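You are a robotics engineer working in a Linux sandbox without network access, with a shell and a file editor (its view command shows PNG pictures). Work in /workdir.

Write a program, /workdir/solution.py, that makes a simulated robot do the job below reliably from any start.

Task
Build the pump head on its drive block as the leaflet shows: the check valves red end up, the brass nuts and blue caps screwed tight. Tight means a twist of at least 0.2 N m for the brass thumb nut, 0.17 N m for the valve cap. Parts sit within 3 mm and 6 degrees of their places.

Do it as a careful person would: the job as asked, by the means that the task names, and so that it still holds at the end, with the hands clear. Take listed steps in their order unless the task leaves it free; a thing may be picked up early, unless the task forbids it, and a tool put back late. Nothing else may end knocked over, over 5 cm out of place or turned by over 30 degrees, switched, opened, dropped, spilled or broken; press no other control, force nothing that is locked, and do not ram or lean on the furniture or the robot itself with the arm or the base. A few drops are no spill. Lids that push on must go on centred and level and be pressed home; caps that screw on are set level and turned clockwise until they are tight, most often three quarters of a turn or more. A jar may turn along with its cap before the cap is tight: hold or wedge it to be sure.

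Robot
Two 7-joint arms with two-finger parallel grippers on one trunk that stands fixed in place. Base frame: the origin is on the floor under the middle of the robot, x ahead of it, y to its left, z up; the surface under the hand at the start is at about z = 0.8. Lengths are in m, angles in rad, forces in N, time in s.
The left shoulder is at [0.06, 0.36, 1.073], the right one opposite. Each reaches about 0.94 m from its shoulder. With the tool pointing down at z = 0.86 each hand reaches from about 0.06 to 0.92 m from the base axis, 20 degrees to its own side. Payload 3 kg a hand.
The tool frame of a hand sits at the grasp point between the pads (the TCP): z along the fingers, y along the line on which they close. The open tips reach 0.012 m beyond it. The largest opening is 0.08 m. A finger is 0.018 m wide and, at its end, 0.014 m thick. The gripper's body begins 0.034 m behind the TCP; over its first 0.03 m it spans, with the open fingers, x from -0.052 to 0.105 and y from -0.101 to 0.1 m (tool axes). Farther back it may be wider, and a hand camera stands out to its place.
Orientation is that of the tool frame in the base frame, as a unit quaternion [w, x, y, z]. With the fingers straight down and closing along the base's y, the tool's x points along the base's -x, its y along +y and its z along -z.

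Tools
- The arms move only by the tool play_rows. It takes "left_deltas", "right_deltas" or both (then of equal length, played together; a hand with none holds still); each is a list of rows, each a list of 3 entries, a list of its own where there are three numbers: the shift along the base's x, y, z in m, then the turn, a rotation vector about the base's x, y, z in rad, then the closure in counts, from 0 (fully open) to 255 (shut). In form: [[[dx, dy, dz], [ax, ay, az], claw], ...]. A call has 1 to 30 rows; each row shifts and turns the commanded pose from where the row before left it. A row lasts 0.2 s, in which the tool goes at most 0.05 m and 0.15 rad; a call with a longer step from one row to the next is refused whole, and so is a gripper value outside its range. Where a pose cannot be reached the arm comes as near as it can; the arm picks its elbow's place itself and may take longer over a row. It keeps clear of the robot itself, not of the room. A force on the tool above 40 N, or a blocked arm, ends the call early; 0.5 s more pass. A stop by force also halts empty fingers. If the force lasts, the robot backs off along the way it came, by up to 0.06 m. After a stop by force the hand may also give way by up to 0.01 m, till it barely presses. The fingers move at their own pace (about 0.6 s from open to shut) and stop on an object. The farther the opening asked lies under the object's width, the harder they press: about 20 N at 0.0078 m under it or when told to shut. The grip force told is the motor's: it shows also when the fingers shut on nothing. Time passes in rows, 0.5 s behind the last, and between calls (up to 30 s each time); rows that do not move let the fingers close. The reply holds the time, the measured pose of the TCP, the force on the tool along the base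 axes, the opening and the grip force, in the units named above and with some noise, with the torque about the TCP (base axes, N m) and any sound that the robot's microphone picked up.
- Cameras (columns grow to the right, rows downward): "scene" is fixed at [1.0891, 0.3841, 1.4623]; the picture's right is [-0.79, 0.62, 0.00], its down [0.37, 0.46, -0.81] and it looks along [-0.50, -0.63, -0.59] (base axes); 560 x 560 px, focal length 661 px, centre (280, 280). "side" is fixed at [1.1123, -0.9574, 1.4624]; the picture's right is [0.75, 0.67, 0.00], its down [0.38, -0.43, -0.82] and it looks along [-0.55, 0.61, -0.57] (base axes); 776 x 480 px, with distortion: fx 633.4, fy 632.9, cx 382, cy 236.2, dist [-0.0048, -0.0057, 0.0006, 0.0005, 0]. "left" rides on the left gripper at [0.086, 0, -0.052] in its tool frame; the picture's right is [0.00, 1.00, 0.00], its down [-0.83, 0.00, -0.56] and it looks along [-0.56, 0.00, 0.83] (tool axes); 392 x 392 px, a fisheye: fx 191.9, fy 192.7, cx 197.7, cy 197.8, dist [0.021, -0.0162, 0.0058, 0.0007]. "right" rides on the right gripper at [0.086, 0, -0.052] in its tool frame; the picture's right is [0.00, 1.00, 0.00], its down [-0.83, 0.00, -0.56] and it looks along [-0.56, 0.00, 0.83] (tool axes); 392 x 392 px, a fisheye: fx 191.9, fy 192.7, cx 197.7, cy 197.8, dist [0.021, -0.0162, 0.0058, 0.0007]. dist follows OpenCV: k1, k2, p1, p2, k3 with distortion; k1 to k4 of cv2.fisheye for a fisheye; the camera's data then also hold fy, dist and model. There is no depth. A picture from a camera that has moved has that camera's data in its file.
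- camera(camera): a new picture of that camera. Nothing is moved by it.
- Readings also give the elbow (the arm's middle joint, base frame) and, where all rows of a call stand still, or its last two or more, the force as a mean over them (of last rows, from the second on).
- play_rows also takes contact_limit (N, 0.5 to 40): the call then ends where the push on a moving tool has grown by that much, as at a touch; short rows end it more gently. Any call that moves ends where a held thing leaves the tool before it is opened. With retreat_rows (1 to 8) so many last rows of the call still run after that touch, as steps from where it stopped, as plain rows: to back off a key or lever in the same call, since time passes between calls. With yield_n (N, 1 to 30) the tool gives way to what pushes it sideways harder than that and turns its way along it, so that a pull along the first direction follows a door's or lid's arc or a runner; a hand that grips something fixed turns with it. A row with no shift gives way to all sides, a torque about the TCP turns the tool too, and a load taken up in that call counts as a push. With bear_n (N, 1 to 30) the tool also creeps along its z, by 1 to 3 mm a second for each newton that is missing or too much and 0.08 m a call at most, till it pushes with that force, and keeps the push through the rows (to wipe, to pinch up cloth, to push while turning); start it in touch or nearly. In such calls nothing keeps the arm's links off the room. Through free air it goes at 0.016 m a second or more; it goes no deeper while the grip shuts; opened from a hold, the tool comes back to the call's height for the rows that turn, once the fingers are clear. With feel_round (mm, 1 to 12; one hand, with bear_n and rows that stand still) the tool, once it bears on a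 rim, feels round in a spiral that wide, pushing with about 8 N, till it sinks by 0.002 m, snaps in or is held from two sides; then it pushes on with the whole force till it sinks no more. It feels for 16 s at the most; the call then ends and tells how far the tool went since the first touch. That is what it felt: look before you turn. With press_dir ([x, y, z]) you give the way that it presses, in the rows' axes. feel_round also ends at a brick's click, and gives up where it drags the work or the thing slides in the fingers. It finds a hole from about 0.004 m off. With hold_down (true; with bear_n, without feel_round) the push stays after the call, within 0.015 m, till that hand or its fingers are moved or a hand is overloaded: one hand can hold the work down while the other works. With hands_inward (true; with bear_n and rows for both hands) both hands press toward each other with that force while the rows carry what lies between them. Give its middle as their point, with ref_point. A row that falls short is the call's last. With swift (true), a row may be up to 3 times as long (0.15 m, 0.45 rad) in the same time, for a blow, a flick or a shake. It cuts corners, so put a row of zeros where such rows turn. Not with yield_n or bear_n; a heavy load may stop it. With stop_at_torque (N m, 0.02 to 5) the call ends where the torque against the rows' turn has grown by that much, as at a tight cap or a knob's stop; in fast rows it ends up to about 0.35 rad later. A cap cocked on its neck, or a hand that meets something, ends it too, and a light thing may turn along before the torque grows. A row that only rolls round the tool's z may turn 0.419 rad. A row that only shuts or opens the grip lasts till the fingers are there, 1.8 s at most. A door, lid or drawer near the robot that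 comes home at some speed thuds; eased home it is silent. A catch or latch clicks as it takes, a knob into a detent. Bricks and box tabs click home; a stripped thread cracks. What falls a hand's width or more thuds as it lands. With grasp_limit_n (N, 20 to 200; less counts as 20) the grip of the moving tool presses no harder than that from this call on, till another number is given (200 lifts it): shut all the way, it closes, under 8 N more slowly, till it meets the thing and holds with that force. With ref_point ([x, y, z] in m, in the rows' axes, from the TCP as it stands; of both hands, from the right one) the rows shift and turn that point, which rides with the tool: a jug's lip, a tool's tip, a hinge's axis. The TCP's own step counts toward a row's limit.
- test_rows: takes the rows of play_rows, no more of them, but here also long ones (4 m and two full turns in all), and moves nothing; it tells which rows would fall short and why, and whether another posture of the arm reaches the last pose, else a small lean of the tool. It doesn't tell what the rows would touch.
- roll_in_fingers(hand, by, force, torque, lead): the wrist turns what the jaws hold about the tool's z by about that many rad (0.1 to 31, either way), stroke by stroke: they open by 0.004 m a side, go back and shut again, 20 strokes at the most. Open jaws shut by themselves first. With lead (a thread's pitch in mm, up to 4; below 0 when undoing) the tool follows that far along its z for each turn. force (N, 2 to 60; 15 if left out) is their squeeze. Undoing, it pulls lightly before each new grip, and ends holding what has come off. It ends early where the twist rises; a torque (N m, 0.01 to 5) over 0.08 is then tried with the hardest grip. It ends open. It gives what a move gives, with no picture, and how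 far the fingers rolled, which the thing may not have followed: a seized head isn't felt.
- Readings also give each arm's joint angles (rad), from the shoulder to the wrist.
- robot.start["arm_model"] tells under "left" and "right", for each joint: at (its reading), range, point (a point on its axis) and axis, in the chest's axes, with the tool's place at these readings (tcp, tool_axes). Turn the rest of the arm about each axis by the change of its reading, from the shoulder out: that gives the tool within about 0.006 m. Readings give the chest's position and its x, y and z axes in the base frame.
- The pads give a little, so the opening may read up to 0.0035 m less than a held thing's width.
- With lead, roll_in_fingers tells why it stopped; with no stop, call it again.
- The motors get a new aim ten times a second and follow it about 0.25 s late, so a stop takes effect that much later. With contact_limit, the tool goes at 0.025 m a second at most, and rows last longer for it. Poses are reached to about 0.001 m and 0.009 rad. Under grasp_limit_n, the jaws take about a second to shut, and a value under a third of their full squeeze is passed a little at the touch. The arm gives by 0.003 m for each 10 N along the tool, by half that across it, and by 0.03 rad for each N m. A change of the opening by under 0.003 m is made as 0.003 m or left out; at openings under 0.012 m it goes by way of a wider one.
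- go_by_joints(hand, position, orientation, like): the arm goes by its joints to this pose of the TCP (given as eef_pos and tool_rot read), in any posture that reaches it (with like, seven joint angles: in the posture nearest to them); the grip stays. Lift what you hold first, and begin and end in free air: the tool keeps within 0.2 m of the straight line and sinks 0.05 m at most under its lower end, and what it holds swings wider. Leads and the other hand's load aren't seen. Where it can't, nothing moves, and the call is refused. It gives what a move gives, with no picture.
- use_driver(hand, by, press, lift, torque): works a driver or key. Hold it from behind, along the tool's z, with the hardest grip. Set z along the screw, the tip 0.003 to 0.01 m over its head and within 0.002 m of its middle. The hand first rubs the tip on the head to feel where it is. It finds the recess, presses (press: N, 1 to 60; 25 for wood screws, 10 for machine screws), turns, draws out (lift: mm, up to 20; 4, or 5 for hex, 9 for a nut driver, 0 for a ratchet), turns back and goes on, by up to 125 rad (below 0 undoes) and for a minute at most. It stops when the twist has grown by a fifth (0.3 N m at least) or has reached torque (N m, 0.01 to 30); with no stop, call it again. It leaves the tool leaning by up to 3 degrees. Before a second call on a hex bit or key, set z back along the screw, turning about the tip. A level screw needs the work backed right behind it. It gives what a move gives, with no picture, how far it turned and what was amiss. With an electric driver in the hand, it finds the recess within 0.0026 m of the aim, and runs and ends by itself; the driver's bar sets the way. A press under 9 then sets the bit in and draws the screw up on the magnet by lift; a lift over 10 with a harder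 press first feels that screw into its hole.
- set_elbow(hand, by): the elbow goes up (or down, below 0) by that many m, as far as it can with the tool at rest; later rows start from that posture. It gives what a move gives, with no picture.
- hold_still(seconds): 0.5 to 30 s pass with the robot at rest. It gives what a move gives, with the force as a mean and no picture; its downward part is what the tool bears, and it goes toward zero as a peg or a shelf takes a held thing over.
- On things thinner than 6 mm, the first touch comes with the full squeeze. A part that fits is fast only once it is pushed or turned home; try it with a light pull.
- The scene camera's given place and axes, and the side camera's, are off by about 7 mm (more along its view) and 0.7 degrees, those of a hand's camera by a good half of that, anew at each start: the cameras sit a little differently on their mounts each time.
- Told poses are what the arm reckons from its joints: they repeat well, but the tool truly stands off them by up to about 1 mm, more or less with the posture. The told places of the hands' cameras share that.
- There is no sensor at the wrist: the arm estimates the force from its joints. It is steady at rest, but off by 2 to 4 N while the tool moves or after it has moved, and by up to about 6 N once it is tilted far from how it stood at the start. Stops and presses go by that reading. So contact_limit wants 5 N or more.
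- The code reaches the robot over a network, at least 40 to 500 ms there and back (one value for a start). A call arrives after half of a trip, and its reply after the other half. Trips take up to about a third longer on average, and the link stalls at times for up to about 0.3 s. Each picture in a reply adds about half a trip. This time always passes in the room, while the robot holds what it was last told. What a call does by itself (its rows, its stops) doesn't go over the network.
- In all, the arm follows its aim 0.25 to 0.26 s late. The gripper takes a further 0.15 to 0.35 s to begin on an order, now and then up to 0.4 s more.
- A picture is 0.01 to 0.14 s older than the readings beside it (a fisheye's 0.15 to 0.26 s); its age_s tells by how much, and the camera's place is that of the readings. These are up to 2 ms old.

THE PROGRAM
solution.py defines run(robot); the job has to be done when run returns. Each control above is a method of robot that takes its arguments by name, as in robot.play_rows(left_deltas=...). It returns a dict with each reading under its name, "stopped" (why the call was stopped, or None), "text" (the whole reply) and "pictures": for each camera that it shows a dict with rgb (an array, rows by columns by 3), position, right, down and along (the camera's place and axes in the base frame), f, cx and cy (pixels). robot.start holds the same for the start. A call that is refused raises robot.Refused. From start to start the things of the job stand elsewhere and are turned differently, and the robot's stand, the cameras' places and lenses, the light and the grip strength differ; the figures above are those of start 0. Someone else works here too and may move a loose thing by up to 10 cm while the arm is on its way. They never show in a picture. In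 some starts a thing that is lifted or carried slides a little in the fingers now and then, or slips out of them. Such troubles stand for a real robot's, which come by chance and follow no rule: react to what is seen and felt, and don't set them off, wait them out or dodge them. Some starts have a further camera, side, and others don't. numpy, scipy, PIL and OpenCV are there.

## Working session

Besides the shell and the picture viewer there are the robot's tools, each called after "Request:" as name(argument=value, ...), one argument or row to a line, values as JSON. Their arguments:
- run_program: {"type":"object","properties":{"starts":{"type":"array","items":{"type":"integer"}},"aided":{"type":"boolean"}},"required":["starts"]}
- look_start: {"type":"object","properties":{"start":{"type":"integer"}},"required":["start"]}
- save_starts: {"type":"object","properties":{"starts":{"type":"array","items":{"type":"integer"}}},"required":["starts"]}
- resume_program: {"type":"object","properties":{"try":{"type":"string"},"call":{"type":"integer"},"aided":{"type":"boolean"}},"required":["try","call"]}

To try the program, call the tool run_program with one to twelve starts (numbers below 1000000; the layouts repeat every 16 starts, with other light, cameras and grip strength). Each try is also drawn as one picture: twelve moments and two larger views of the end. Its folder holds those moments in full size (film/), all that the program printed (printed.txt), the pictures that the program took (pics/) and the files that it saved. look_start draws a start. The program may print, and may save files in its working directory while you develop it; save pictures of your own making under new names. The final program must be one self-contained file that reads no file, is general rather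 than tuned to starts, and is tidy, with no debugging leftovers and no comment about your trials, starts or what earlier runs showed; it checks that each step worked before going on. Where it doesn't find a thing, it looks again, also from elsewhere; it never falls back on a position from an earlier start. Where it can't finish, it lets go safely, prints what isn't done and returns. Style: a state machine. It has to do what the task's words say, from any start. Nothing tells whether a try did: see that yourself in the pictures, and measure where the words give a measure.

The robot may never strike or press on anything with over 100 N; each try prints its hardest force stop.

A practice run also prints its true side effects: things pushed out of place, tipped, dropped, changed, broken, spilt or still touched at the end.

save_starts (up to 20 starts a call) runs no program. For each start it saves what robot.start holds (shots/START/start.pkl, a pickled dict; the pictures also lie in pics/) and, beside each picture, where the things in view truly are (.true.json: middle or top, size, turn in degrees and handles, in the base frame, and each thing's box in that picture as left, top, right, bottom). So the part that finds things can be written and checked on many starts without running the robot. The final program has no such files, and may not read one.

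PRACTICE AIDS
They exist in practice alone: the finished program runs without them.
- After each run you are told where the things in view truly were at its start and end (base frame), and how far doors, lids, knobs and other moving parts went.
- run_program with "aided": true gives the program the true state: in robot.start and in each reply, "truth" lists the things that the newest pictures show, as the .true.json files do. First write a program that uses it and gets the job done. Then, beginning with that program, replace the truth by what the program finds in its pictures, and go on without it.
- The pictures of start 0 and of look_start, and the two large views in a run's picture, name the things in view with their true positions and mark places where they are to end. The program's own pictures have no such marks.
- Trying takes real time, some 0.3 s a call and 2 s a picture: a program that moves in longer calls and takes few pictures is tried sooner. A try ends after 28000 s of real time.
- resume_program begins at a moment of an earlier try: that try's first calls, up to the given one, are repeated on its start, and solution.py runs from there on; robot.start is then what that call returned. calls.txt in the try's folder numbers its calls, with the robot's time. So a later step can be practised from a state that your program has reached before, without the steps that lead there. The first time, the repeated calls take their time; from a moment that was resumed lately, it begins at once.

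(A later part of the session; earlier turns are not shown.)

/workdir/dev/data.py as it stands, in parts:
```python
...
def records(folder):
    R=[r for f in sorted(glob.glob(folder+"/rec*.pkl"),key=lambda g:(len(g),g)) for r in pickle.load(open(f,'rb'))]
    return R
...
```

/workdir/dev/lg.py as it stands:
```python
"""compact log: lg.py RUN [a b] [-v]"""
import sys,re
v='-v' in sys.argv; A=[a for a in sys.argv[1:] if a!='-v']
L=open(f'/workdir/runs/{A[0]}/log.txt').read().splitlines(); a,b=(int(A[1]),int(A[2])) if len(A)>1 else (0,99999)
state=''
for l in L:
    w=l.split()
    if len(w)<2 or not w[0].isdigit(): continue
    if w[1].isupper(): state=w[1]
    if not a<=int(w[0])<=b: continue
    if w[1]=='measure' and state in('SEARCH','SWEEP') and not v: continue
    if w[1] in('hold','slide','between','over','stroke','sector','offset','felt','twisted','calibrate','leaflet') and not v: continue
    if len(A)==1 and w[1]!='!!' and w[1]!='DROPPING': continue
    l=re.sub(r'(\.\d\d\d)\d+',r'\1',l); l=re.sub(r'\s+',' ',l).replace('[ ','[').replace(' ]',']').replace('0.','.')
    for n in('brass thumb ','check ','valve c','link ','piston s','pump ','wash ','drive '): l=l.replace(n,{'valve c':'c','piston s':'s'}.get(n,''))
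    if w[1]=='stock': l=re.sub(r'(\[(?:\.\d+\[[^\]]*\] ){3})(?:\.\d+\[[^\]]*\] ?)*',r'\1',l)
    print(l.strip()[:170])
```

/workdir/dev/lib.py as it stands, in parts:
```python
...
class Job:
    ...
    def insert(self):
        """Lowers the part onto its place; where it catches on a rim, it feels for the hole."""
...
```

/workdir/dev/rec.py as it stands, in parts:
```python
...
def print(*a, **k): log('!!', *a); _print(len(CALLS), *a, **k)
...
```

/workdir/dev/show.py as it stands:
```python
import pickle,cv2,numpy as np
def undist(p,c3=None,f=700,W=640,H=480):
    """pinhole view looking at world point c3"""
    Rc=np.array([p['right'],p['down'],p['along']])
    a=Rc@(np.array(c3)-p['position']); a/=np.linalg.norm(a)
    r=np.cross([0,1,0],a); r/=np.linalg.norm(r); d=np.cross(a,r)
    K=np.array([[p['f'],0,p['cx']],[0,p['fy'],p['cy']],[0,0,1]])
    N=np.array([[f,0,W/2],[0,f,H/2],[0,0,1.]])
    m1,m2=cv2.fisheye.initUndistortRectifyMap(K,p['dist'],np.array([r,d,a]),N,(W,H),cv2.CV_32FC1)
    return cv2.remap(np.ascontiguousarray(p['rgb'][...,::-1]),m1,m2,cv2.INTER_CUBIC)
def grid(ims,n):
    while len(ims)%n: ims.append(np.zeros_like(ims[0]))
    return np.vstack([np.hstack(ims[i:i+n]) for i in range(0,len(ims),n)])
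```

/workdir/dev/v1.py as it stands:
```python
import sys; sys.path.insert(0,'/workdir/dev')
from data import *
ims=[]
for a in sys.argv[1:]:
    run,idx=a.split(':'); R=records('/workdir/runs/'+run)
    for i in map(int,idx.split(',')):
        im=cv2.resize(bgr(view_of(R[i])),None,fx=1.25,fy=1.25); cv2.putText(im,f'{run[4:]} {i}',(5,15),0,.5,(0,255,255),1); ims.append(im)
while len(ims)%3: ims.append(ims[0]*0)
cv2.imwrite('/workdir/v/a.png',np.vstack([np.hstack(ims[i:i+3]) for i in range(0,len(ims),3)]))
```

Request:
run_program(
  starts=[156,157,158,159,160,161,162,163,164,165,166,167],
)

```text
start 156: the program ran to its end; ended at 2119 s after 1527 calls; force stops 0; side effects: none; picture: runs/045_start156/film.png
truly, at the start (base frame, m): pump drive block middle [0.677, -0.166, 0.852], turned -65.0 degrees; wash plate middle [0.884, -0.432, 0.809], turned 9.0 degrees; pump head middle [0.626, -0.497, 0.821], turned 15.0 degrees; piston middle [0.61, 0.005, 0.839], turned 90.0 degrees; piston seal middle [0.526, -0.092, 0.804], turned 8.0 degrees; check valve middle [0.805, -0.099, 0.812], turned 140.0 degrees; piston middle [0.61, 0.05, 0.839], turned 90.0 degrees; piston seal middle [0.758, 0.064, 0.804], turned -38.0 degrees; check valve middle [0.676, 0.112, 0.812], turned -161.0 degrees; link capillary middle [0.548, 0.056, 0.823], turned 167.0 degrees; brass thumb nut middle [0.734, -0.375, 0.808], turned 105.0 degrees; valve cap middle [0.934, -0.301, 0.813], turned 20.0 degrees; brass thumb nut middle [0.759, -0.316, 0.808], turned -28.0 degrees; valve cap middle [0.87, -0.129, 0.813], turned 119.0 degrees; leaflet middle [0.415, -0.415, 0.933], turned 91.0 degrees; piston holder middle [0.61, 0.08, 0.81], turned 90.0 degrees
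truly, at the end (base frame, m): pump drive block middle [0.676, -0.167, 0.852], turned -65.0 degrees; wash plate middle [0.675, -0.167, 0.859], turned 115.0 degrees; pump head middle [0.675, -0.166, 0.889], turned 115.0 degrees; piston middle [0.686, -0.19, 0.859], turned 69.0 degrees; piston seal middle [0.686, -0.189, 0.872], turned 3.0 degrees; check valve middle [0.686, -0.189, 0.908], turned 150.0 degrees; piston middle [0.665, -0.144, 0.859], turned 69.0 degrees; piston seal middle [0.665, -0.144, 0.872], turned -73.0 degrees; check valve middle [0.665, -0.144, 0.908], turned 134.0 degrees; link capillary middle [0.675, -0.166, 0.945], turned 115.0 degrees; brass thumb nut middle [0.647, -0.105, 0.904], turned 100.0 degrees; valve cap middle [0.665, -0.144, 0.917], turned 50.0 degrees; brass thumb nut middle [0.704, -0.229, 0.904], turned -77.0 degrees; valve cap middle [0.686, -0.189, 0.917], turned -120.0 degrees; leaflet middle [0.413, -0.415, 0.933], turned 90.0 degrees
1003 pick: the valve cap is not between the fingers
1305 done: all parts are seated, and the nuts and caps took their twist

start 157: the program ran to its end; ended at 1344 s after 693 calls; force stops 0; side effects: none; picture: runs/045_start157/film.png
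truly, at the start (base frame, m): pump drive block middle [0.601, -0.089, 0.852], turned 142.0 degrees; wash plate middle [0.705, -0.243, 0.809], turned 9.0 degrees; pump head middle [0.675, -0.368, 0.821], turned 90.0 degrees; piston middle [0.587, 0.089, 0.839], turned 94.0 degrees; piston seal middle [0.74, 0.267, 0.804], turned 23.0 degrees; check valve middle [0.534, 0.172, 0.812], turned 151.0 degrees; piston middle [0.584, 0.134, 0.839], turned 94.0 degrees; piston seal middle [0.499, 0.197, 0.804], turned 176.0 degrees; check valve middle [0.437, 0.163, 0.812], turned 50.0 degrees; link capillary middle [0.683, 0.256, 0.823], turned -51.0 degrees; brass thumb nut middle [0.505, -0.381, 0.808], turned 52.0 degrees; valve cap middle [0.791, -0.048, 0.813], turned 158.0 degrees; brass thumb nut middle [0.552, -0.33, 0.808], turned 2.0 degrees; valve cap middle [0.865, 0.169, 0.813], turned 152.0 degrees; leaflet middle [0.365, -0.315, 0.933], turned 90.0 degrees; piston holder middle [0.582, 0.164, 0.81], turned 94.0 degrees
truly, at the end (base frame, m): pump drive block middle [0.601, -0.089, 0.852], turned 142.0 degrees; wash plate middle [0.624, -0.082, 0.869], turned 92.0 degrees; pump head middle [0.675, -0.368, 0.821], turned 90.0 degrees; piston middle [0.621, -0.103, 0.859], turned 109.0 degrees; piston seal middle [0.74, 0.267, 0.804], turned 23.0 degrees; check valve middle [0.534, 0.172, 0.812], turned 151.0 degrees; piston middle [0.581, -0.073, 0.859], turned 86.0 degrees; piston seal middle [0.499, 0.197, 0.804], turned 176.0 degrees; check valve middle [0.437, 0.163, 0.812], turned 50.0 degrees; link capillary middle [0.683, 0.256, 0.823], turned -51.0 degrees; brass thumb nut middle [0.505, -0.381, 0.808], turned 52.0 degrees; valve cap middle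 [0.791, -0.048, 0.813], turned 158.0 degrees; brass thumb nut middle [0.552, -0.33, 0.808], turned 2.0 degrees; valve cap middle [0.865, 0.169, 0.813], turned 152.0 degrees; leaflet middle [0.365, -0.315, 0.933], turned 90.0 degrees
179 carry: the wash plate has left the fingers
198 no wash plate is known
231 no wash plate is known
264 no wash plate is known
301 no wash plate is known
343 no wash plate is known
388 no wash plate is known
429 no wash plate is known
488 no wash plate is known
492 not done: a wash plate is not fitted; a piston seal is not fitted; a piston seal is not fitted; a pump head is not fitted; a brass thumb nut is not fitted; a brass thumb nut is not fitted; a check valve is not fitted; a check valve is not fitted; a valve cap is not fitted; a valve cap is not fitted; a link capillary is not fitted

start 158: the program ran to its end; ended at 1414 s after 937 calls; force stops 0; side effects: none; picture: runs/045_start158/film.png
truly, at the start (base frame, m): pump drive block middle [0.682, -0.243, 0.852], turned 105.0 degrees; wash plate middle [0.729, -0.471, 0.809], turned -50.0 degrees; pump head middle [0.623, -0.562, 0.821], turned -83.0 degrees; piston middle [0.61, -0.045, 0.839], turned 90.0 degrees; piston seal middle [0.53, -0.012, 0.804], turned -46.0 degrees; check valve middle [0.864, -0.117, 0.812], turned -82.0 degrees; piston middle [0.61, 0.0, 0.839], turned 90.0 degrees; piston seal middle [0.428, -0.017, 0.804], turned 123.0 degrees; check valve middle [0.719, 0.139, 0.812], turned 125.0 degrees; link capillary middle [0.665, 0.003, 0.823], turned -96.0 degrees; brass thumb nut middle [0.827, -0.304, 0.808], turned 122.0 degrees; valve cap middle [0.821, -0.076, 0.813], turned 82.0 degrees; brass thumb nut middle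 [0.547, -0.381, 0.808], turned 177.0 degrees; valve cap middle [0.831, -0.256, 0.813], turned 22.0 degrees; leaflet middle [0.416, -0.406, 0.933], turned 90.0 degrees; piston holder middle [0.61, 0.03, 0.81], turned 90.0 degrees
truly, at the end (base frame, m): pump drive block middle [0.682, -0.243, 0.852], turned 105.0 degrees; wash plate middle [0.729, -0.471, 0.809], turned -50.0 degrees; pump head middle [0.623, -0.562, 0.821], turned -83.0 degrees; piston middle [0.688, -0.267, 0.859], turned 75.0 degrees; piston seal middle [0.53, -0.012, 0.804], turned -46.0 degrees; check valve middle [0.864, -0.117, 0.812], turned -82.0 degrees; piston middle [0.824, -0.235, 0.807], turned 167.0 degrees; piston seal middle [0.428, -0.017, 0.804], turned 123.0 degrees; check valve middle [0.719, 0.139, 0.812], turned 125.0 degrees; link capillary middle [0.665, 0.003, 0.823], turned -96.0 degrees; brass thumb nut middle [0.827, -0.304, 0.808], turned 122.0 degrees; valve cap middle [0.821, -0.076, 0.813], turned 82.0 degrees; brass thumb nut middle [0.547, -0.381, 0.808], turned 177.0 degrees; valve cap middle [0.835, -0.257, 0.813], turned 23.0 degrees; leaflet middle [0.414, -0.405, 0.933], turned 90.0 degrees
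153 carry: the piston has left the fingers
256 no piston is known
351 the piston is not where it was
428 drag: the piston cannot be drawn into the open
439 drag: the piston cannot be drawn into the open
450 drag: the piston cannot be drawn into the open
514 drag: the piston cannot be drawn into the open
525 drag: the piston cannot be drawn into the open
536 drag: the piston cannot be drawn into the open
547 drag: the piston cannot be drawn into the open
558 drag: the piston cannot be drawn into the open
569 drag: the piston cannot be drawn into the open
665 not done: a piston is not fitted; a wash plate is not fitted; a piston seal is not fitted; a piston seal is not fitted; a pump head is not fitted; a brass thumb nut is not fitted; a brass thumb nut is not fitted; a check valve is not fitted; a check valve is not fitted; a valve cap is not fitted; a valve cap is not fitted; a link capillary is not fitted

start 159: the program ran to its end; ended at 2411 s after 1639 calls; force stops 0; side effects: none; picture: runs/045_start159/film.png
truly, at the start (base frame, m): pump drive block middle [0.791, -0.375, 0.852], turned -26.0 degrees; wash plate middle [0.611, -0.592, 0.809], turned 107.0 degrees; pump head middle [0.616, -0.284, 0.821], turned -94.0 degrees; piston middle [0.543, -0.049, 0.839], turned 61.0 degrees; piston seal middle [0.488, -0.221, 0.804], turned -126.0 degrees; check valve middle [0.736, -0.12, 0.818], turned 70.0 degrees; piston middle [0.565, -0.009, 0.839], turned 61.0 degrees; piston seal middle [0.798, 0.081, 0.804], turned -70.0 degrees; check valve middle [0.736, 0.103, 0.812], turned 117.0 degrees; link capillary middle [0.546, -0.11, 0.823], turned 156.0 degrees; brass thumb nut middle [0.9, -0.525, 0.808], turned 27.0 degrees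; valve cap middle [0.88, -0.179, 0.813], turned 2.0 degrees; brass thumb nut middle [0.79, -0.226, 0.808], turned -12.0 degrees; valve cap middle [0.918, -0.064, 0.813], turned -107.0 degrees; leaflet middle [0.425, -0.481, 0.933], turned 91.0 degrees; piston holder middle [0.579, 0.017, 0.81], turned 61.0 degrees
truly, at the end (base frame, m): pump drive block middle [0.789, -0.375, 0.852], turned -27.0 degrees; wash plate middle [0.789, -0.375, 0.859], turned -27.0 degrees; pump head middle [0.788, -0.376, 0.889], turned 152.0 degrees; piston middle [0.811, -0.387, 0.859], turned 18.0 degrees; piston seal middle [0.811, -0.387, 0.872], turned -168.0 degrees; check valve middle [0.81, -0.387, 0.908], turned 47.0 degrees; piston middle [0.766, -0.364, 0.859], turned 19.0 degrees; piston seal middle [0.766, -0.364, 0.872], turned -112.0 degrees; check valve middle [0.766, -0.364, 0.908], turned 90.0 degrees; link capillary middle [0.788, -0.375, 0.945], turned 152.0 degrees; brass thumb nut middle [0.728, -0.344, 0.904], turned 6.0 degrees; valve cap middle [0.81, -0.387, 0.917], turned -22.0 degrees; brass thumb nut middle [0.849, -0.407, 0.904], turned -61.0 degrees; valve cap middle [0.766, -0.364, 0.917], turned 180.0 degrees; leaflet middle [0.42, -0.479, 0.933], turned 90.0 degrees
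1422 done: all parts are seated, and the nuts and caps took their twist

start 160: the program ran to its end; ended at 3071 s after 1864 calls; force stops 0; side effects: none; picture: runs/045_start160/film.png
truly, at the start (base frame, m): pump drive block middle [0.619, -0.279, 0.852], turned 94.0 degrees; wash plate middle [0.785, -0.438, 0.809], turned -46.0 degrees; pump head middle [0.604, -0.436, 0.821], turned 10.0 degrees; piston middle [0.595, -0.059, 0.839], turned 89.0 degrees; piston seal middle [0.702, 0.066, 0.804], turned -74.0 degrees; check valve middle [0.745, -0.029, 0.812], turned -171.0 degrees; piston middle [0.595, -0.014, 0.839], turned 89.0 degrees; piston seal middle [0.447, -0.086, 0.804], turned -173.0 degrees; check valve middle [0.464, 0.067, 0.812], turned -112.0 degrees; link capillary middle [0.48, -0.117, 0.823], turned -107.0 degrees; brass thumb nut middle [0.68, -0.01, 0.808], turned -44.0 degrees; valve cap middle [0.731, -0.246, 0.813], turned -17.0 degrees; brass thumb nut middle [0.52, -0.225, 0.808], turned -12.0 degrees; valve cap middle [0.803, -0.079, 0.813], turned -148.0 degrees; leaflet middle [0.395, -0.581, 0.933], turned 86.0 degrees
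truly, at the end (base frame, m): pump drive block middle [0.616, -0.278, 0.852], turned 94.0 degrees; wash plate middle [0.616, -0.279, 0.859], turned 94.0 degrees; pump head middle [0.616, -0.278, 0.889], turned 94.0 degrees; piston middle [0.618, -0.303, 0.859], turned 64.0 degrees; piston seal middle [0.615, -0.253, 0.872], turned -100.0 degrees; check valve middle [0.618, -0.303, 0.908], turned 164.0 degrees; piston middle [0.615, -0.253, 0.859], turned 47.0 degrees; piston seal middle [0.618, -0.303, 0.872], turned 116.0 degrees; check valve middle [0.615, -0.253, 0.908], turned -3.0 degrees; link capillary middle [0.616, -0.278, 0.945], turned 94.0 degrees; brass thumb nut middle [0.612, -0.211, 0.904], turned -94.0 degrees; valve cap middle [0.618, -0.303, 0.917], turned -36.0 degrees; brass thumb nut middle [0.621, -0.346, 0.904], turned -58.0 degrees; valve cap middle [0.615, -0.253, 0.917], turned 179.0 degrees; leaflet middle [0.395, -0.581, 0.933], turned 86.0 degrees
143 pick: the piston is not in the fingers
339 the brass thumb nut is not where it was
793 carry: the check valve has left the fingers
865 carry: the check valve has left the fingers
929 set_down: the check valve has left the fingers
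998 set_down: the check valve has left the fingers
1065 set_down: the check valve has left the fingers
1573 done: all parts are seated, and the nuts and caps took their twist

start 161: the program ran to its end; ended at 1338 s after 858 calls; force stops 0; side effects: none; picture: runs/045_start161/film.png
truly, at the start (base frame, m): pump drive block middle [0.665, -0.298, 0.852], turned -67.0 degrees; wash plate middle [0.819, -0.367, 0.809], turned 91.0 degrees; pump head middle [0.612, -0.525, 0.821], turned 67.0 degrees; piston middle [0.535, -0.092, 0.839], turned 124.0 degrees; piston seal middle [0.899, 0.037, 0.804], turned 69.0 degrees; check valve middle [0.827, -0.142, 0.812], turned 143.0 degrees; piston middle [0.51, -0.054, 0.839], turned 124.0 degrees; piston seal middle [0.927, -0.228, 0.804], turned 151.0 degrees; check valve middle [0.547, 0.198, 0.812], turned 43.0 degrees; link capillary middle [0.673, 0.132, 0.823], turned -164.0 degrees; brass thumb nut middle [0.727, -0.111, 0.808], turned 102.0 degrees; valve cap middle [0.902, 0.141, 0.813], turned -106.0 degrees; brass thumb nut middle [0.61, -0.035, 0.808], turned 127.0 degrees; valve cap middle [0.835, -0.22, 0.813], turned 128.0 degrees; leaflet middle [0.434, -0.412, 0.933], turned 89.0 degrees; piston holder middle [0.493, -0.029, 0.81], turned 124.0 degrees
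truly, at the end (base frame, m): pump drive block middle [0.665, -0.298, 0.852], turned -67.0 degrees; wash plate middle [0.665, -0.298, 0.859], turned 113.0 degrees; pump head middle [0.612, -0.525, 0.821], turned 67.0 degrees; piston middle [0.675, -0.321, 0.859], turned 98.0 degrees; piston seal middle [0.919, -0.02, 0.804], turned 69.0 degrees; check valve middle [0.827, -0.142, 0.812], turned 143.0 degrees; piston middle [0.656, -0.275, 0.859], turned 98.0 degrees; piston seal middle [0.675, -0.321, 0.873], turned -171.0 degrees; check valve middle [0.547, 0.198, 0.812], turned 43.0 degrees; link capillary middle [0.673, 0.132, 0.823], turned -164.0 degrees; brass thumb nut middle [0.727, -0.111, 0.808], turned 102.0 degrees; valve cap middle [0.902, 0.141, 0.813], turned -106.0 degrees; brass thumb nut middle [0.61, -0.035, 0.808], turned 127.0 degrees; valve cap middle [0.835, -0.22, 0.813], turned 128.0 degrees; leaflet middle [0.433, -0.412, 0.933], turned 89.0 degrees
222 pick: the piston seal is not between the fingers
339 drag: the piston seal cannot be drawn into the open
351 drag: the piston seal cannot be drawn into the open
362 drag: the piston seal cannot be drawn into the open
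373 drag: the piston seal cannot be drawn into the open
384 drag: the piston seal cannot be drawn into the open
395 drag: the piston seal cannot be drawn into the open
406 drag: the piston seal cannot be drawn into the open
417 drag: the piston seal cannot be drawn into the open
428 drag: the piston seal cannot be drawn into the open
439 drag: the piston seal cannot be drawn into the open
450 drag: the piston seal cannot be drawn into the open
461 drag: the piston seal cannot be drawn into the open
472 drag: the piston seal cannot be drawn into the open
483 drag: the piston seal cannot be drawn into the open
494 drag: the piston seal cannot be drawn into the open
505 drag: the piston seal cannot be drawn into the open
516 drag: the piston seal cannot be drawn into the open
527 drag: the piston seal cannot be drawn into the open
538 drag: the piston seal cannot be drawn into the open
549 drag: the piston seal cannot be drawn into the open
560 drag: the piston seal cannot be drawn into the open
571 drag: the piston seal cannot be drawn into the open
582 drag: the piston seal cannot be drawn into the open
593 drag: the piston seal cannot be drawn into the open
604 drag: the piston seal cannot be drawn into the open
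628 not done: a piston seal is not fitted; a pump head is not fitted; a brass thumb nut is not fitted; a brass thumb nut is not fitted; a check valve is not fitted; a check valve is not fitted; a valve cap is not fitted; a valve cap is not fitted; a link capillary is not fitted

start 162: the program ran to its end; ended at 1819 s after 1496 calls; force stops 0; side effects: none; picture: runs/045_start162/film.png
truly, at the start (base frame, m): pump drive block middle [0.662, -0.306, 0.852], turned 89.0 degrees; wash plate middle [0.944, -0.438, 0.809], turned 89.0 degrees; pump head middle [0.614, -0.616, 0.821], turned -66.0 degrees; piston middle [0.552, -0.127, 0.839], turned 97.0 degrees; piston seal middle [0.575, -0.273, 0.804], turned 159.0 degrees; check valve middle [0.79, -0.197, 0.812], turned -168.0 degrees; piston middle [0.546, -0.083, 0.839], turned 97.0 degrees; piston seal middle [0.751, -0.029, 0.804], turned 46.0 degrees; check valve middle [0.613, 0.044, 0.812], turned 151.0 degrees; link capillary middle [0.599, 0.134, 0.823], turned 13.0 degrees; brass thumb nut middle [0.767, -0.368, 0.808], turned 124.0 degrees; valve cap middle [0.816, -0.131, 0.813], turned -144.0 degrees; brass thumb nut middle [0.582, -0.451, 0.808], turned 131.0 degrees; valve cap middle [0.78, -0.444, 0.813], turned -106.0 degrees; leaflet middle [0.421, -0.482, 0.933], turned 89.0 degrees; piston holder middle [0.542, -0.053, 0.81], turned 97.0 degrees
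truly, at the end (base frame, m): pump drive block middle [0.66, -0.306, 0.852], turned 89.0 degrees; wash plate middle [0.66, -0.306, 0.859], turned 89.0 degrees; pump head middle [0.66, -0.305, 0.889], turned 89.0 degrees; piston middle [0.66, -0.331, 0.859], turned 75.0 degrees; piston seal middle [0.66, -0.33, 0.872], turned -172.0 degrees; check valve middle [0.66, -0.331, 0.908], turned 177.0 degrees; piston middle [0.661, -0.281, 0.859], turned 76.0 degrees; piston seal middle [0.66, -0.281, 0.872], turned 11.0 degrees; check valve middle [0.66, -0.281, 0.908], turned 121.0 degrees; link capillary middle [0.66, -0.306, 0.945], turned -91.0 degrees; brass thumb nut middle [0.659, -0.374, 0.904], turned 109.0 degrees; valve cap middle [0.661, -0.28, 0.917], turned -177.0 degrees; brass thumb nut middle [0.662, -0.238, 0.904], turned 116.0 degrees; valve cap middle [0.66, -0.33, 0.917], turned -132.0 degrees; leaflet middle [0.422, -0.481, 0.933], turned 89.0 degrees
145 pick: the piston is not in the fingers
1288 done: all parts are seated, and the nuts and caps took their twist

start 163: the program ran to its end; ended at 2540 s after 1615 calls; force stops 0; side effects: none; picture: runs/045_start163/film.png
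truly, at the start (base frame, m): pump drive block middle [0.653, -0.193, 0.852], turned 108.0 degrees; wash plate middle [0.933, -0.281, 0.809], turned 15.0 degrees; pump head middle [0.628, -0.478, 0.821], turned 53.0 degrees; piston middle [0.574, -0.013, 0.839], turned 81.0 degrees; piston seal middle [0.726, 0.185, 0.804], turned 38.0 degrees; check valve middle [0.788, -0.029, 0.812], turned 64.0 degrees; piston middle [0.581, 0.032, 0.839], turned 81.0 degrees; piston seal middle [0.886, -0.021, 0.804], turned 0.0 degrees; check valve middle [0.847, 0.064, 0.812], turned -137.0 degrees; link capillary middle [0.672, 0.141, 0.823], turned 5.0 degrees; brass thumb nut middle [0.862, -0.19, 0.808], turned -14.0 degrees; valve cap middle [0.777, -0.104, 0.813], turned -104.0 degrees; brass thumb nut middle [0.477, -0.126, 0.808], turned -159.0 degrees; valve cap middle [0.796, -0.263, 0.813], turned 73.0 degrees; piston holder middle [0.586, 0.061, 0.81], turned 81.0 degrees; leaflet middle [0.428, -0.369, 0.933], turned 90.0 degrees
truly, at the end (base frame, m): pump drive block middle [0.652, -0.193, 0.852], turned 107.0 degrees; wash plate middle [0.653, -0.193, 0.859], turned 107.0 degrees; pump head middle [0.653, -0.193, 0.889], turned 107.0 degrees; piston middle [0.66, -0.217, 0.859], turned 62.0 degrees; piston seal middle [0.645, -0.169, 0.872], turned 14.0 degrees; check valve middle [0.66, -0.217, 0.908], turned 52.0 degrees; piston middle [0.645, -0.169, 0.859], turned 62.0 degrees; piston seal middle [0.66, -0.217, 0.872], turned -5.0 degrees; check valve middle [0.645, -0.169, 0.908], turned -150.0 degrees; link capillary middle [0.652, -0.193, 0.945], turned -73.0 degrees; brass thumb nut middle [0.632, -0.128, 0.904], turned -39.0 degrees; valve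 cap middle [0.66, -0.217, 0.917], turned -125.0 degrees; brass thumb nut middle [0.672, -0.258, 0.904], turned 157.0 degrees; valve cap middle [0.645, -0.169, 0.917], turned 52.0 degrees; leaflet middle [0.427, -0.368, 0.933], turned 89.0 degrees
274 pick: the piston seal is not between the fingers
1385 done: all parts are seated, and the nuts and caps took their twist

start 164: the program ran to its end; ended at 1932 s after 1489 calls; force stops 1, the hardest at 40 N; side effects: none; picture: runs/045_start164/film.png
truly, at the start (base frame, m): pump drive block middle [0.555, -0.261, 0.852], turned -91.0 degrees; wash plate middle [0.82, -0.315, 0.809], turned -161.0 degrees; pump head middle [0.654, -0.557, 0.821], turned 23.0 degrees; piston middle [0.559, -0.075, 0.839], turned 86.0 degrees; piston seal middle [0.465, -0.175, 0.804], turned -35.0 degrees; check valve middle [0.668, -0.202, 0.812], turned 37.0 degrees; piston middle [0.562, -0.03, 0.839], turned 86.0 degrees; piston seal middle [0.744, 0.087, 0.804], turned -83.0 degrees; check valve middle [0.504, 0.053, 0.812], turned 88.0 degrees; link capillary middle [0.663, 0.11, 0.823], turned -92.0 degrees; brass thumb nut middle [0.754, -0.141, 0.808], turned 75.0 degrees; valve cap middle [0.449, -0.233, 0.813], turned 165.0 degrees; brass thumb nut middle [0.832, -0.184, 0.808], turned 8.0 degrees; valve cap middle [0.475, -0.037, 0.813], turned -94.0 degrees; leaflet middle [0.381, -0.512, 0.933], turned 90.0 degrees; piston holder middle [0.564, 0.0, 0.81], turned 86.0 degrees
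truly, at the end (base frame, m): pump drive block middle [0.553, -0.261, 0.852], turned -92.0 degrees; wash plate middle [0.553, -0.261, 0.859], turned -92.0 degrees; pump head middle [0.553, -0.261, 0.889], turned 88.0 degrees; piston middle [0.552, -0.286, 0.859], turned 74.0 degrees; piston seal middle [0.552, -0.286, 0.872], turned -97.0 degrees; check valve middle [0.553, -0.286, 0.908], turned 50.0 degrees; piston middle [0.554, -0.236, 0.859], turned 78.0 degrees; piston seal middle [0.554, -0.236, 0.872], turned 169.0 degrees; check valve middle [0.554, -0.236, 0.908], turned 56.0 degrees; link capillary middle [0.553, -0.261, 0.945], turned -92.0 degrees; brass thumb nut middle [0.551, -0.329, 0.904], turned 35.0 degrees; valve cap middle [0.554, -0.236, 0.917], turned 169.0 degrees; brass thumb nut middle [0.556, -0.193, 0.904], turned -89.0 degrees; valve cap middle [0.553, -0.286, 0.917], turned -151.0 degrees; leaflet middle [0.381, -0.512, 0.933], turned 90.0 degrees
447 tighten: the right wrist did not get round (stopped in row 17 (right hand): the force on the tool passed its limit at 40 N (the readings are from after the stop); the commanded pose is now the measured one)
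561 set_down: the brass thumb nut has left the fingers
1089 the valve cap has slid in the fingers
1266 done: all parts are seated, and the nuts and caps took their twist

start 165: the program ran to its end; ended at 1958 s after 1478 calls; force stops 0; side effects: none; picture: runs/045_start165/film.png
truly, at the start (base frame, m): pump drive block middle [0.67, -0.13, 0.852], turned 90.0 degrees; wash plate middle [0.809, -0.452, 0.809], turned 177.0 degrees; pump head middle [0.608, -0.398, 0.821], turned 108.0 degrees; piston middle [0.646, 0.03, 0.839], turned 91.0 degrees; piston seal middle [0.553, 0.08, 0.804], turned 142.0 degrees; check valve middle [0.772, -0.093, 0.812], turned 150.0 degrees; piston middle [0.645, 0.075, 0.839], turned 91.0 degrees; piston seal middle [0.768, 0.209, 0.804], turned 153.0 degrees; check valve middle [0.728, 0.122, 0.812], turned -152.0 degrees; link capillary middle [0.853, 0.061, 0.823], turned 71.0 degrees; brass thumb nut middle [0.553, -0.113, 0.808], turned -176.0 degrees; valve cap middle [0.787, -0.153, 0.813], turned -4.0 degrees; brass thumb nut middle [0.774, -0.005, 0.808], turned -145.0 degrees; valve cap middle [0.825, -0.073, 0.813], turned -9.0 degrees; leaflet middle [0.433, -0.417, 0.933], turned 94.0 degrees; piston holder middle [0.645, 0.105, 0.81], turned 91.0 degrees
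truly, at the end (base frame, m): pump drive block middle [0.669, -0.131, 0.852], turned 90.0 degrees; wash plate middle [0.669, -0.13, 0.859], turned -90.0 degrees; pump head middle [0.669, -0.131, 0.889], turned 90.0 degrees; piston middle [0.668, -0.156, 0.859], turned 75.0 degrees; piston seal middle [0.669, -0.156, 0.872], turned 110.0 degrees; check valve middle [0.669, -0.156, 0.908], turned 60.0 degrees; piston middle [0.669, -0.106, 0.859], turned 77.0 degrees; piston seal middle [0.669, -0.106, 0.872], turned 123.0 degrees; check valve middle [0.669, -0.106, 0.908], turned 179.0 degrees; link capillary middle [0.669, -0.131, 0.945], turned -90.0 degrees; brass thumb nut middle [0.668, -0.199, 0.904], turned 153.0 degrees; valve cap middle [0.669, -0.156, 0.917], turned -12.0 degrees; brass thumb nut middle [0.669, -0.063, 0.904], turned 173.0 degrees; valve cap middle [0.669, -0.106, 0.917], turned -124.0 degrees; leaflet middle [0.433, -0.417, 0.933], turned 94.0 degrees
1278 done: all parts are seated, and the nuts and caps took their twist

start 166: the program ran to its end; ended at 1917 s after 1492 calls; force stops 0; side effects: none; picture: runs/045_start166/film.png
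truly, at the start (base frame, m): pump drive block middle [0.724, 0.131, 0.852], turned -90.0 degrees; wash plate middle [0.763, 0.415, 0.809], turned 8.0 degrees; pump head middle [0.596, 0.345, 0.821], turned -115.0 degrees; piston middle [0.779, -0.049, 0.839], turned -90.0 degrees; piston seal middle [0.565, -0.164, 0.804], turned -60.0 degrees; check valve middle [0.58, 0.094, 0.812], turned 138.0 degrees; piston middle [0.779, -0.094, 0.839], turned -90.0 degrees; piston seal middle [0.859, -0.193, 0.804], turned -153.0 degrees; check valve middle [0.633, -0.269, 0.812], turned -57.0 degrees; link capillary middle [0.531, -0.091, 0.823], turned 158.0 degrees; brass thumb nut middle [0.448, 0.083, 0.808], turned 107.0 degrees; valve cap middle [0.816, 0.046, 0.813], turned 86.0 degrees; brass thumb nut middle [0.513, 0.136, 0.808], turned 174.0 degrees; valve cap middle [0.531, 0.046, 0.813], turned 118.0 degrees; check valve holder middle [0.7, -0.06, 0.807], turned -90.0 degrees; piston holder middle [0.779, -0.124, 0.81], turned -90.0 degrees
truly, at the end (base frame, m): pump drive block middle [0.723, 0.132, 0.852], turned -90.0 degrees; wash plate middle [0.723, 0.132, 0.859], turned -90.0 degrees; pump head middle [0.723, 0.132, 0.889], turned -90.0 degrees; piston middle [0.723, 0.107, 0.859], turned -76.0 degrees; piston seal middle [0.723, 0.107, 0.872], turned -30.0 degrees; check valve middle [0.723, 0.107, 0.908], turned 153.0 degrees; piston middle [0.723, 0.157, 0.859], turned -59.0 degrees; piston seal middle [0.723, 0.157, 0.872], turned -109.0 degrees; link capillary middle [0.723, 0.132, 0.945], turned -90.0 degrees; brass thumb nut middle [0.724, 0.2, 0.904], turned 99.0 degrees; valve cap middle [0.723, 0.157, 0.917], turned 78.0 degrees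; brass thumb nut middle [0.723, 0.064, 0.904], turned 176.0 degrees; valve cap middle [0.723, 0.107, 0.917], turned 109.0 degrees
1292 done: all parts are seated, and the nuts and caps took their twist

start 167: the program ran to its end; ended at 2135 s after 1531 calls; force stops 0; side effects: none; picture: runs/045_start167/film.png
truly, at the start (base frame, m): pump drive block middle [0.727, -0.25, 0.852], turned -166.0 degrees; wash plate middle [0.639, -0.625, 0.809], turned -154.0 degrees; pump head middle [0.676, -0.466, 0.821], turned 58.0 degrees; piston middle [0.543, -0.051, 0.839], turned 93.0 degrees; piston seal middle [0.609, 0.004, 0.804], turned 15.0 degrees; check valve middle [0.595, -0.101, 0.812], turned 44.0 degrees; piston middle [0.541, -0.006, 0.839], turned 93.0 degrees; piston seal middle [0.58, -0.154, 0.804], turned -80.0 degrees; check valve middle [0.906, -0.088, 0.812], turned 130.0 degrees; link capillary middle [0.751, -0.024, 0.823], turned 4.0 degrees; brass thumb nut middle [0.573, -0.194, 0.808], turned -108.0 degrees; valve cap middle [0.401, 0.033, 0.813], turned 47.0 degrees; brass thumb nut middle [0.748, -0.068, 0.808], turned 147.0 degrees; valve cap middle [0.632, 0.057, 0.813], turned -30.0 degrees; leaflet middle [0.44, -0.523, 0.933], turned 90.0 degrees; piston holder middle [0.539, 0.024, 0.81], turned 93.0 degrees
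truly, at the end (base frame, m): pump drive block middle [0.726, -0.251, 0.852], turned -166.0 degrees; wash plate middle [0.727, -0.251, 0.859], turned -166.0 degrees; pump head middle [0.727, -0.251, 0.889], turned 14.0 degrees; piston middle [0.702, -0.257, 0.859], turned 25.0 degrees; piston seal middle [0.751, -0.245, 0.872], turned 29.0 degrees; check valve middle [0.702, -0.257, 0.908], turned 27.0 degrees; piston middle [0.751, -0.245, 0.859], turned 70.0 degrees; piston seal middle [0.702, -0.257, 0.872], turned -81.0 degrees; check valve middle [0.751, -0.245, 0.908], turned 143.0 degrees; link capillary middle [0.727, -0.251, 0.945], turned 14.0 degrees; brass thumb nut middle [0.66, -0.267, 0.904], turned -168.0 degrees; valve cap middle [0.751, -0.245, 0.917], turned -9.0 degrees; brass thumb nut middle [0.792, -0.234, 0.904], turned 104.0 degrees; valve cap middle [0.703, -0.257, 0.917], turned -70.0 degrees; leaflet middle [0.442, -0.522, 0.933], turned 89.0 degrees
113 carry: the piston has left the fingers
229 pick: the wash plate has left the fingers
875 the valve cap is not where it was
1293 done: all parts are seated, and the nuts and caps took their twist
```

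```bash
cd /workdir && export OMP_NUM_THREADS=1; timeout 100 python dev/lg.py 045_start157 165 270 | cut -c1-200; echo; timeout 100 python dev/lg.py 045_start158 150 470 | cut -c1-200; python - <<'E'
import sys; sys.path.insert(0,'/workdir/dev')
from data import *
R=records('/workdir/runs/045_start157'); print([(i,r['call'],r['tag']) for i,r in enumerate(R) if 170<r['call']<215])
E
```

```text
168 measure plate [.5 -.3 .3] merit .85 [#60 #61 #62]
168 PICK t350 plate@[.705 -.241 .8]/8.8
178 CARRY t364 plate@[.704 -.241 .825]/8.9
179 !! carry: the plate has left the fingers
179 RECOVER t372 plate@[.609 -.074 .940]/109.0
180 REVIEW t374 plate@[.609 -.074 .940]/109.0
188 measure block [.1 -.1 .2] merit .47 [#65 #66 #67]
188 review .165 plate@[.600 -.087 .873]/142.8
188 SEARCH t387 plate@[.609 -.074 .940]/109.0
198 stock plate [.21[.459 -.192] .20[.467 -.181] .20[.456 -.185] ]
198 !! no plate is known
198 SWEEP t406 plate@[.609 -.074 .940]/109.0
231 stock plate [.34[.385 -.52] .33[.385 -.521] .33[.371 -.519] ]
231 !! no plate is known
231 SWEEP t502 plate@[.609 -.074 .940]/109.0
264 stock plate [.32[.388 -.523] .32[.388 -.523] .30[.386 -.513] ]
264 !! no plate is known
264 SWEEP t602 plate@[.609 -.074 .940]/109.0

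153 CARRY t269 piston@[.609 .000 .830]/9.0
153 !! carry: the piston has left the fingers
153 RECOVER t273 piston@[.739 -.187 .929]/75.5
154 SEARCH t275 piston@[.739 -.187 .929]/75.5
165 stock piston [.54[.826 -.235] .43[.82 -.234] .42[.817 -.269] ]
165 EXAMINE t288 piston@[.836 -.204 .806]/-18.4
175 stock piston [.42[.651 -.297] .41[.582 -.357] .40[.825 -.235] ]
175 EXAMINE t318 piston@[.623 -.315 .856]/124.8
184 stock piston [.27[.709 -.102] .27[.734 -.095] .25[.697 -.148] ]
184 SEARCH t338 piston@[.623 -.315 .856]/124.8
194 stock piston [.43[.562 -.362] .41[.566 -.354] .39[.56 -.366] ]
194 EXAMINE t352 piston@[.568 -.335 .851]/-11.7
204 stock piston [.32[.685 -.183] .27[.679 -.219] .26[.762 -.281] ]
204 SWEEP t384 piston@[.568 -.335 .851]/-11.7
237 stock piston [.42[.475 -.198] .38[.356 -.199] .37[.47 -.199] ]
237 EXAMINE t440 piston@[.442 -.202 .806]/96.5
246 stock piston [.27[.507 -.194] .16[.412 -.138] .16[.429 -.162] ]
246 SEARCH t486 piston@[.442 -.202 .806]/96.5
256 stock piston [.35[.826 -.235] .35[.554 -.361] .34[.826 -.235] ]
256 !! no piston is known
256 SWEEP t500 piston@[.442 -.202 .806]/96.5
306 stock piston [.41[.357 -.199] .40[.36 -.2] .40[.512 -.556] ]
306 EXAMINE t604 piston@[.390 -.203 .806]/-96.9
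311 stock piston [.40[.321 -.238] .38[.322 -.238] .36[.32 -.235] ]
311 EXAMINE t649 piston@[.317 -.209 .838]/5.4
325 stock piston [.38[.323 -.229] .36[.323 -.23] .36[.323 -.274] ]
325 PLAN t690 piston@[.326 -.261 .806]/-174.6
325 MOVE_LEAFLET t690 piston@[.326 -.261 .806]/-174.6
331 views [#121 #122 #123]
335 pinch [.460 -.203 .890 -2.510 .950 1.034] .003 [1.700 1.100 2.100]
336 slid .003 [.700 2.800 .300]
344 views [#124 #125 #126]
344 PLAN t767 piston@[.326 -.261 .806]/-174.6
344 APPROACH t767 piston@[.326 -.261 .806]/-174.6 right [.323 -.227 .817 -1.477 .8 .] spot (array([.54, -.58, .8]), .0, array([.54, -.57, .84, 1.93, -.71, .]))
351 measure piston [4. 2.1 -.1] merit .04 [#127 #128 #129]
351 !! the piston is not where it was
351 SEARCH t779 piston@[.326 -.261 .806]/-174.6
362 stock piston [.53[.628 -.012] .49[.628 -.015] .41[.587 -.032] ]
362 EXAMINE t792 piston@[.633 -.044 .826]/-169.6
372 stock piston [.26[.707 -.045] .24[.665 .017] .23[.703 -.035] ]
372 SWEEP t816 piston@[.633 -.044 .826]/-169.6
405 stock piston [.37[.428 -.599] .34[.462 -.62] .34[.425 -.599] ]
405 EXAMINE t870 piston@[.460 -.603 .806]/-97.4
428 stock piston [.34[.423 -.624] .27[.42 -.623] .25[.404 -.62] ]
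428 PLAN t956 piston@[.453 -.623 .827]/-88.8
428 DRAG t956 piston@[.453 -.623 .827]/-88.8
428 !! drag: the piston cannot be drawn into the open
428 RECOVER t956 piston@[.453 -.623 .827]/-88.8
429 SEARCH t962 piston@[.453 -.623 .827]/-88.8
439 PLAN t973 piston@[.454 -.624 .827]/-10.8
439 DRAG t973 piston@[.454 -.624 .827]/-10.8
439 !! drag: the piston cannot be drawn into the open
439 RECOVER t973 piston@[.454 -.624 .827]/-10.8
440 SEARCH t977 piston@[.454 -.624 .827]/-10.8
450 PLAN t987 piston@[.453 -.623 .827]/-97.1
450 DRAG t987 piston@[.453 -.623 .827]/-97.1
450 !! drag: the piston cannot be drawn into the open
450 RECOVER t987 piston@[.453 -.623 .827]/-97.1
451 SEARCH t992 piston@[.453 -.623 .827]/-97.1
461 stock piston [.36[.602 -.521] .35[.307 -.598] .34[.604 -.542] ]
461 EXAMINE t1003 piston@[.610 -.552 .834]/-165.9
[(63, 175, 'pick'), (64, 178, 'pick'), (65, 184, 'review'), (66, 186, 'review'), (67, 188, 'review'), (68, 190, 'search'), (69, 192, 'search'), (70, 194, 'search'), (71, 196, 'search'), (72, 198, 'search'), (73, 200, 'sweep'), (74, 202, 'sweep'), (75, 204, 'sweep'), (76, 206, 'sweep'), (77, 208, 'sweep'), (78, 210, 'sweep'), (79, 212, 'sweep'), (80, 214, 'sweep')]
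```

```bash
cd /workdir && export OMP_NUM_THREADS=1; python - <<'E'
import sys; sys.path.insert(0,'/workdir/dev')
from data import *
R=records('/workdir/runs/045_start158'); print([(i,r['call'],r['tag']) for i,r in enumerate(R) if 150<r['call']<176])
E
timeout 100 python dev/v1.py 045_start157:65,66,67,68,70,71 045_start158:61,62,63,64,65,66
```

```text
[(52, 153, 'pick'), (53, 157, 'search'), (54, 159, 'search'), (55, 161, 'search'), (56, 163, 'search'), (57, 165, 'search'), (58, 167, 'examine'), (59, 171, 'examine'), (60, 173, 'examine'), (61, 175, 'examine')]
```

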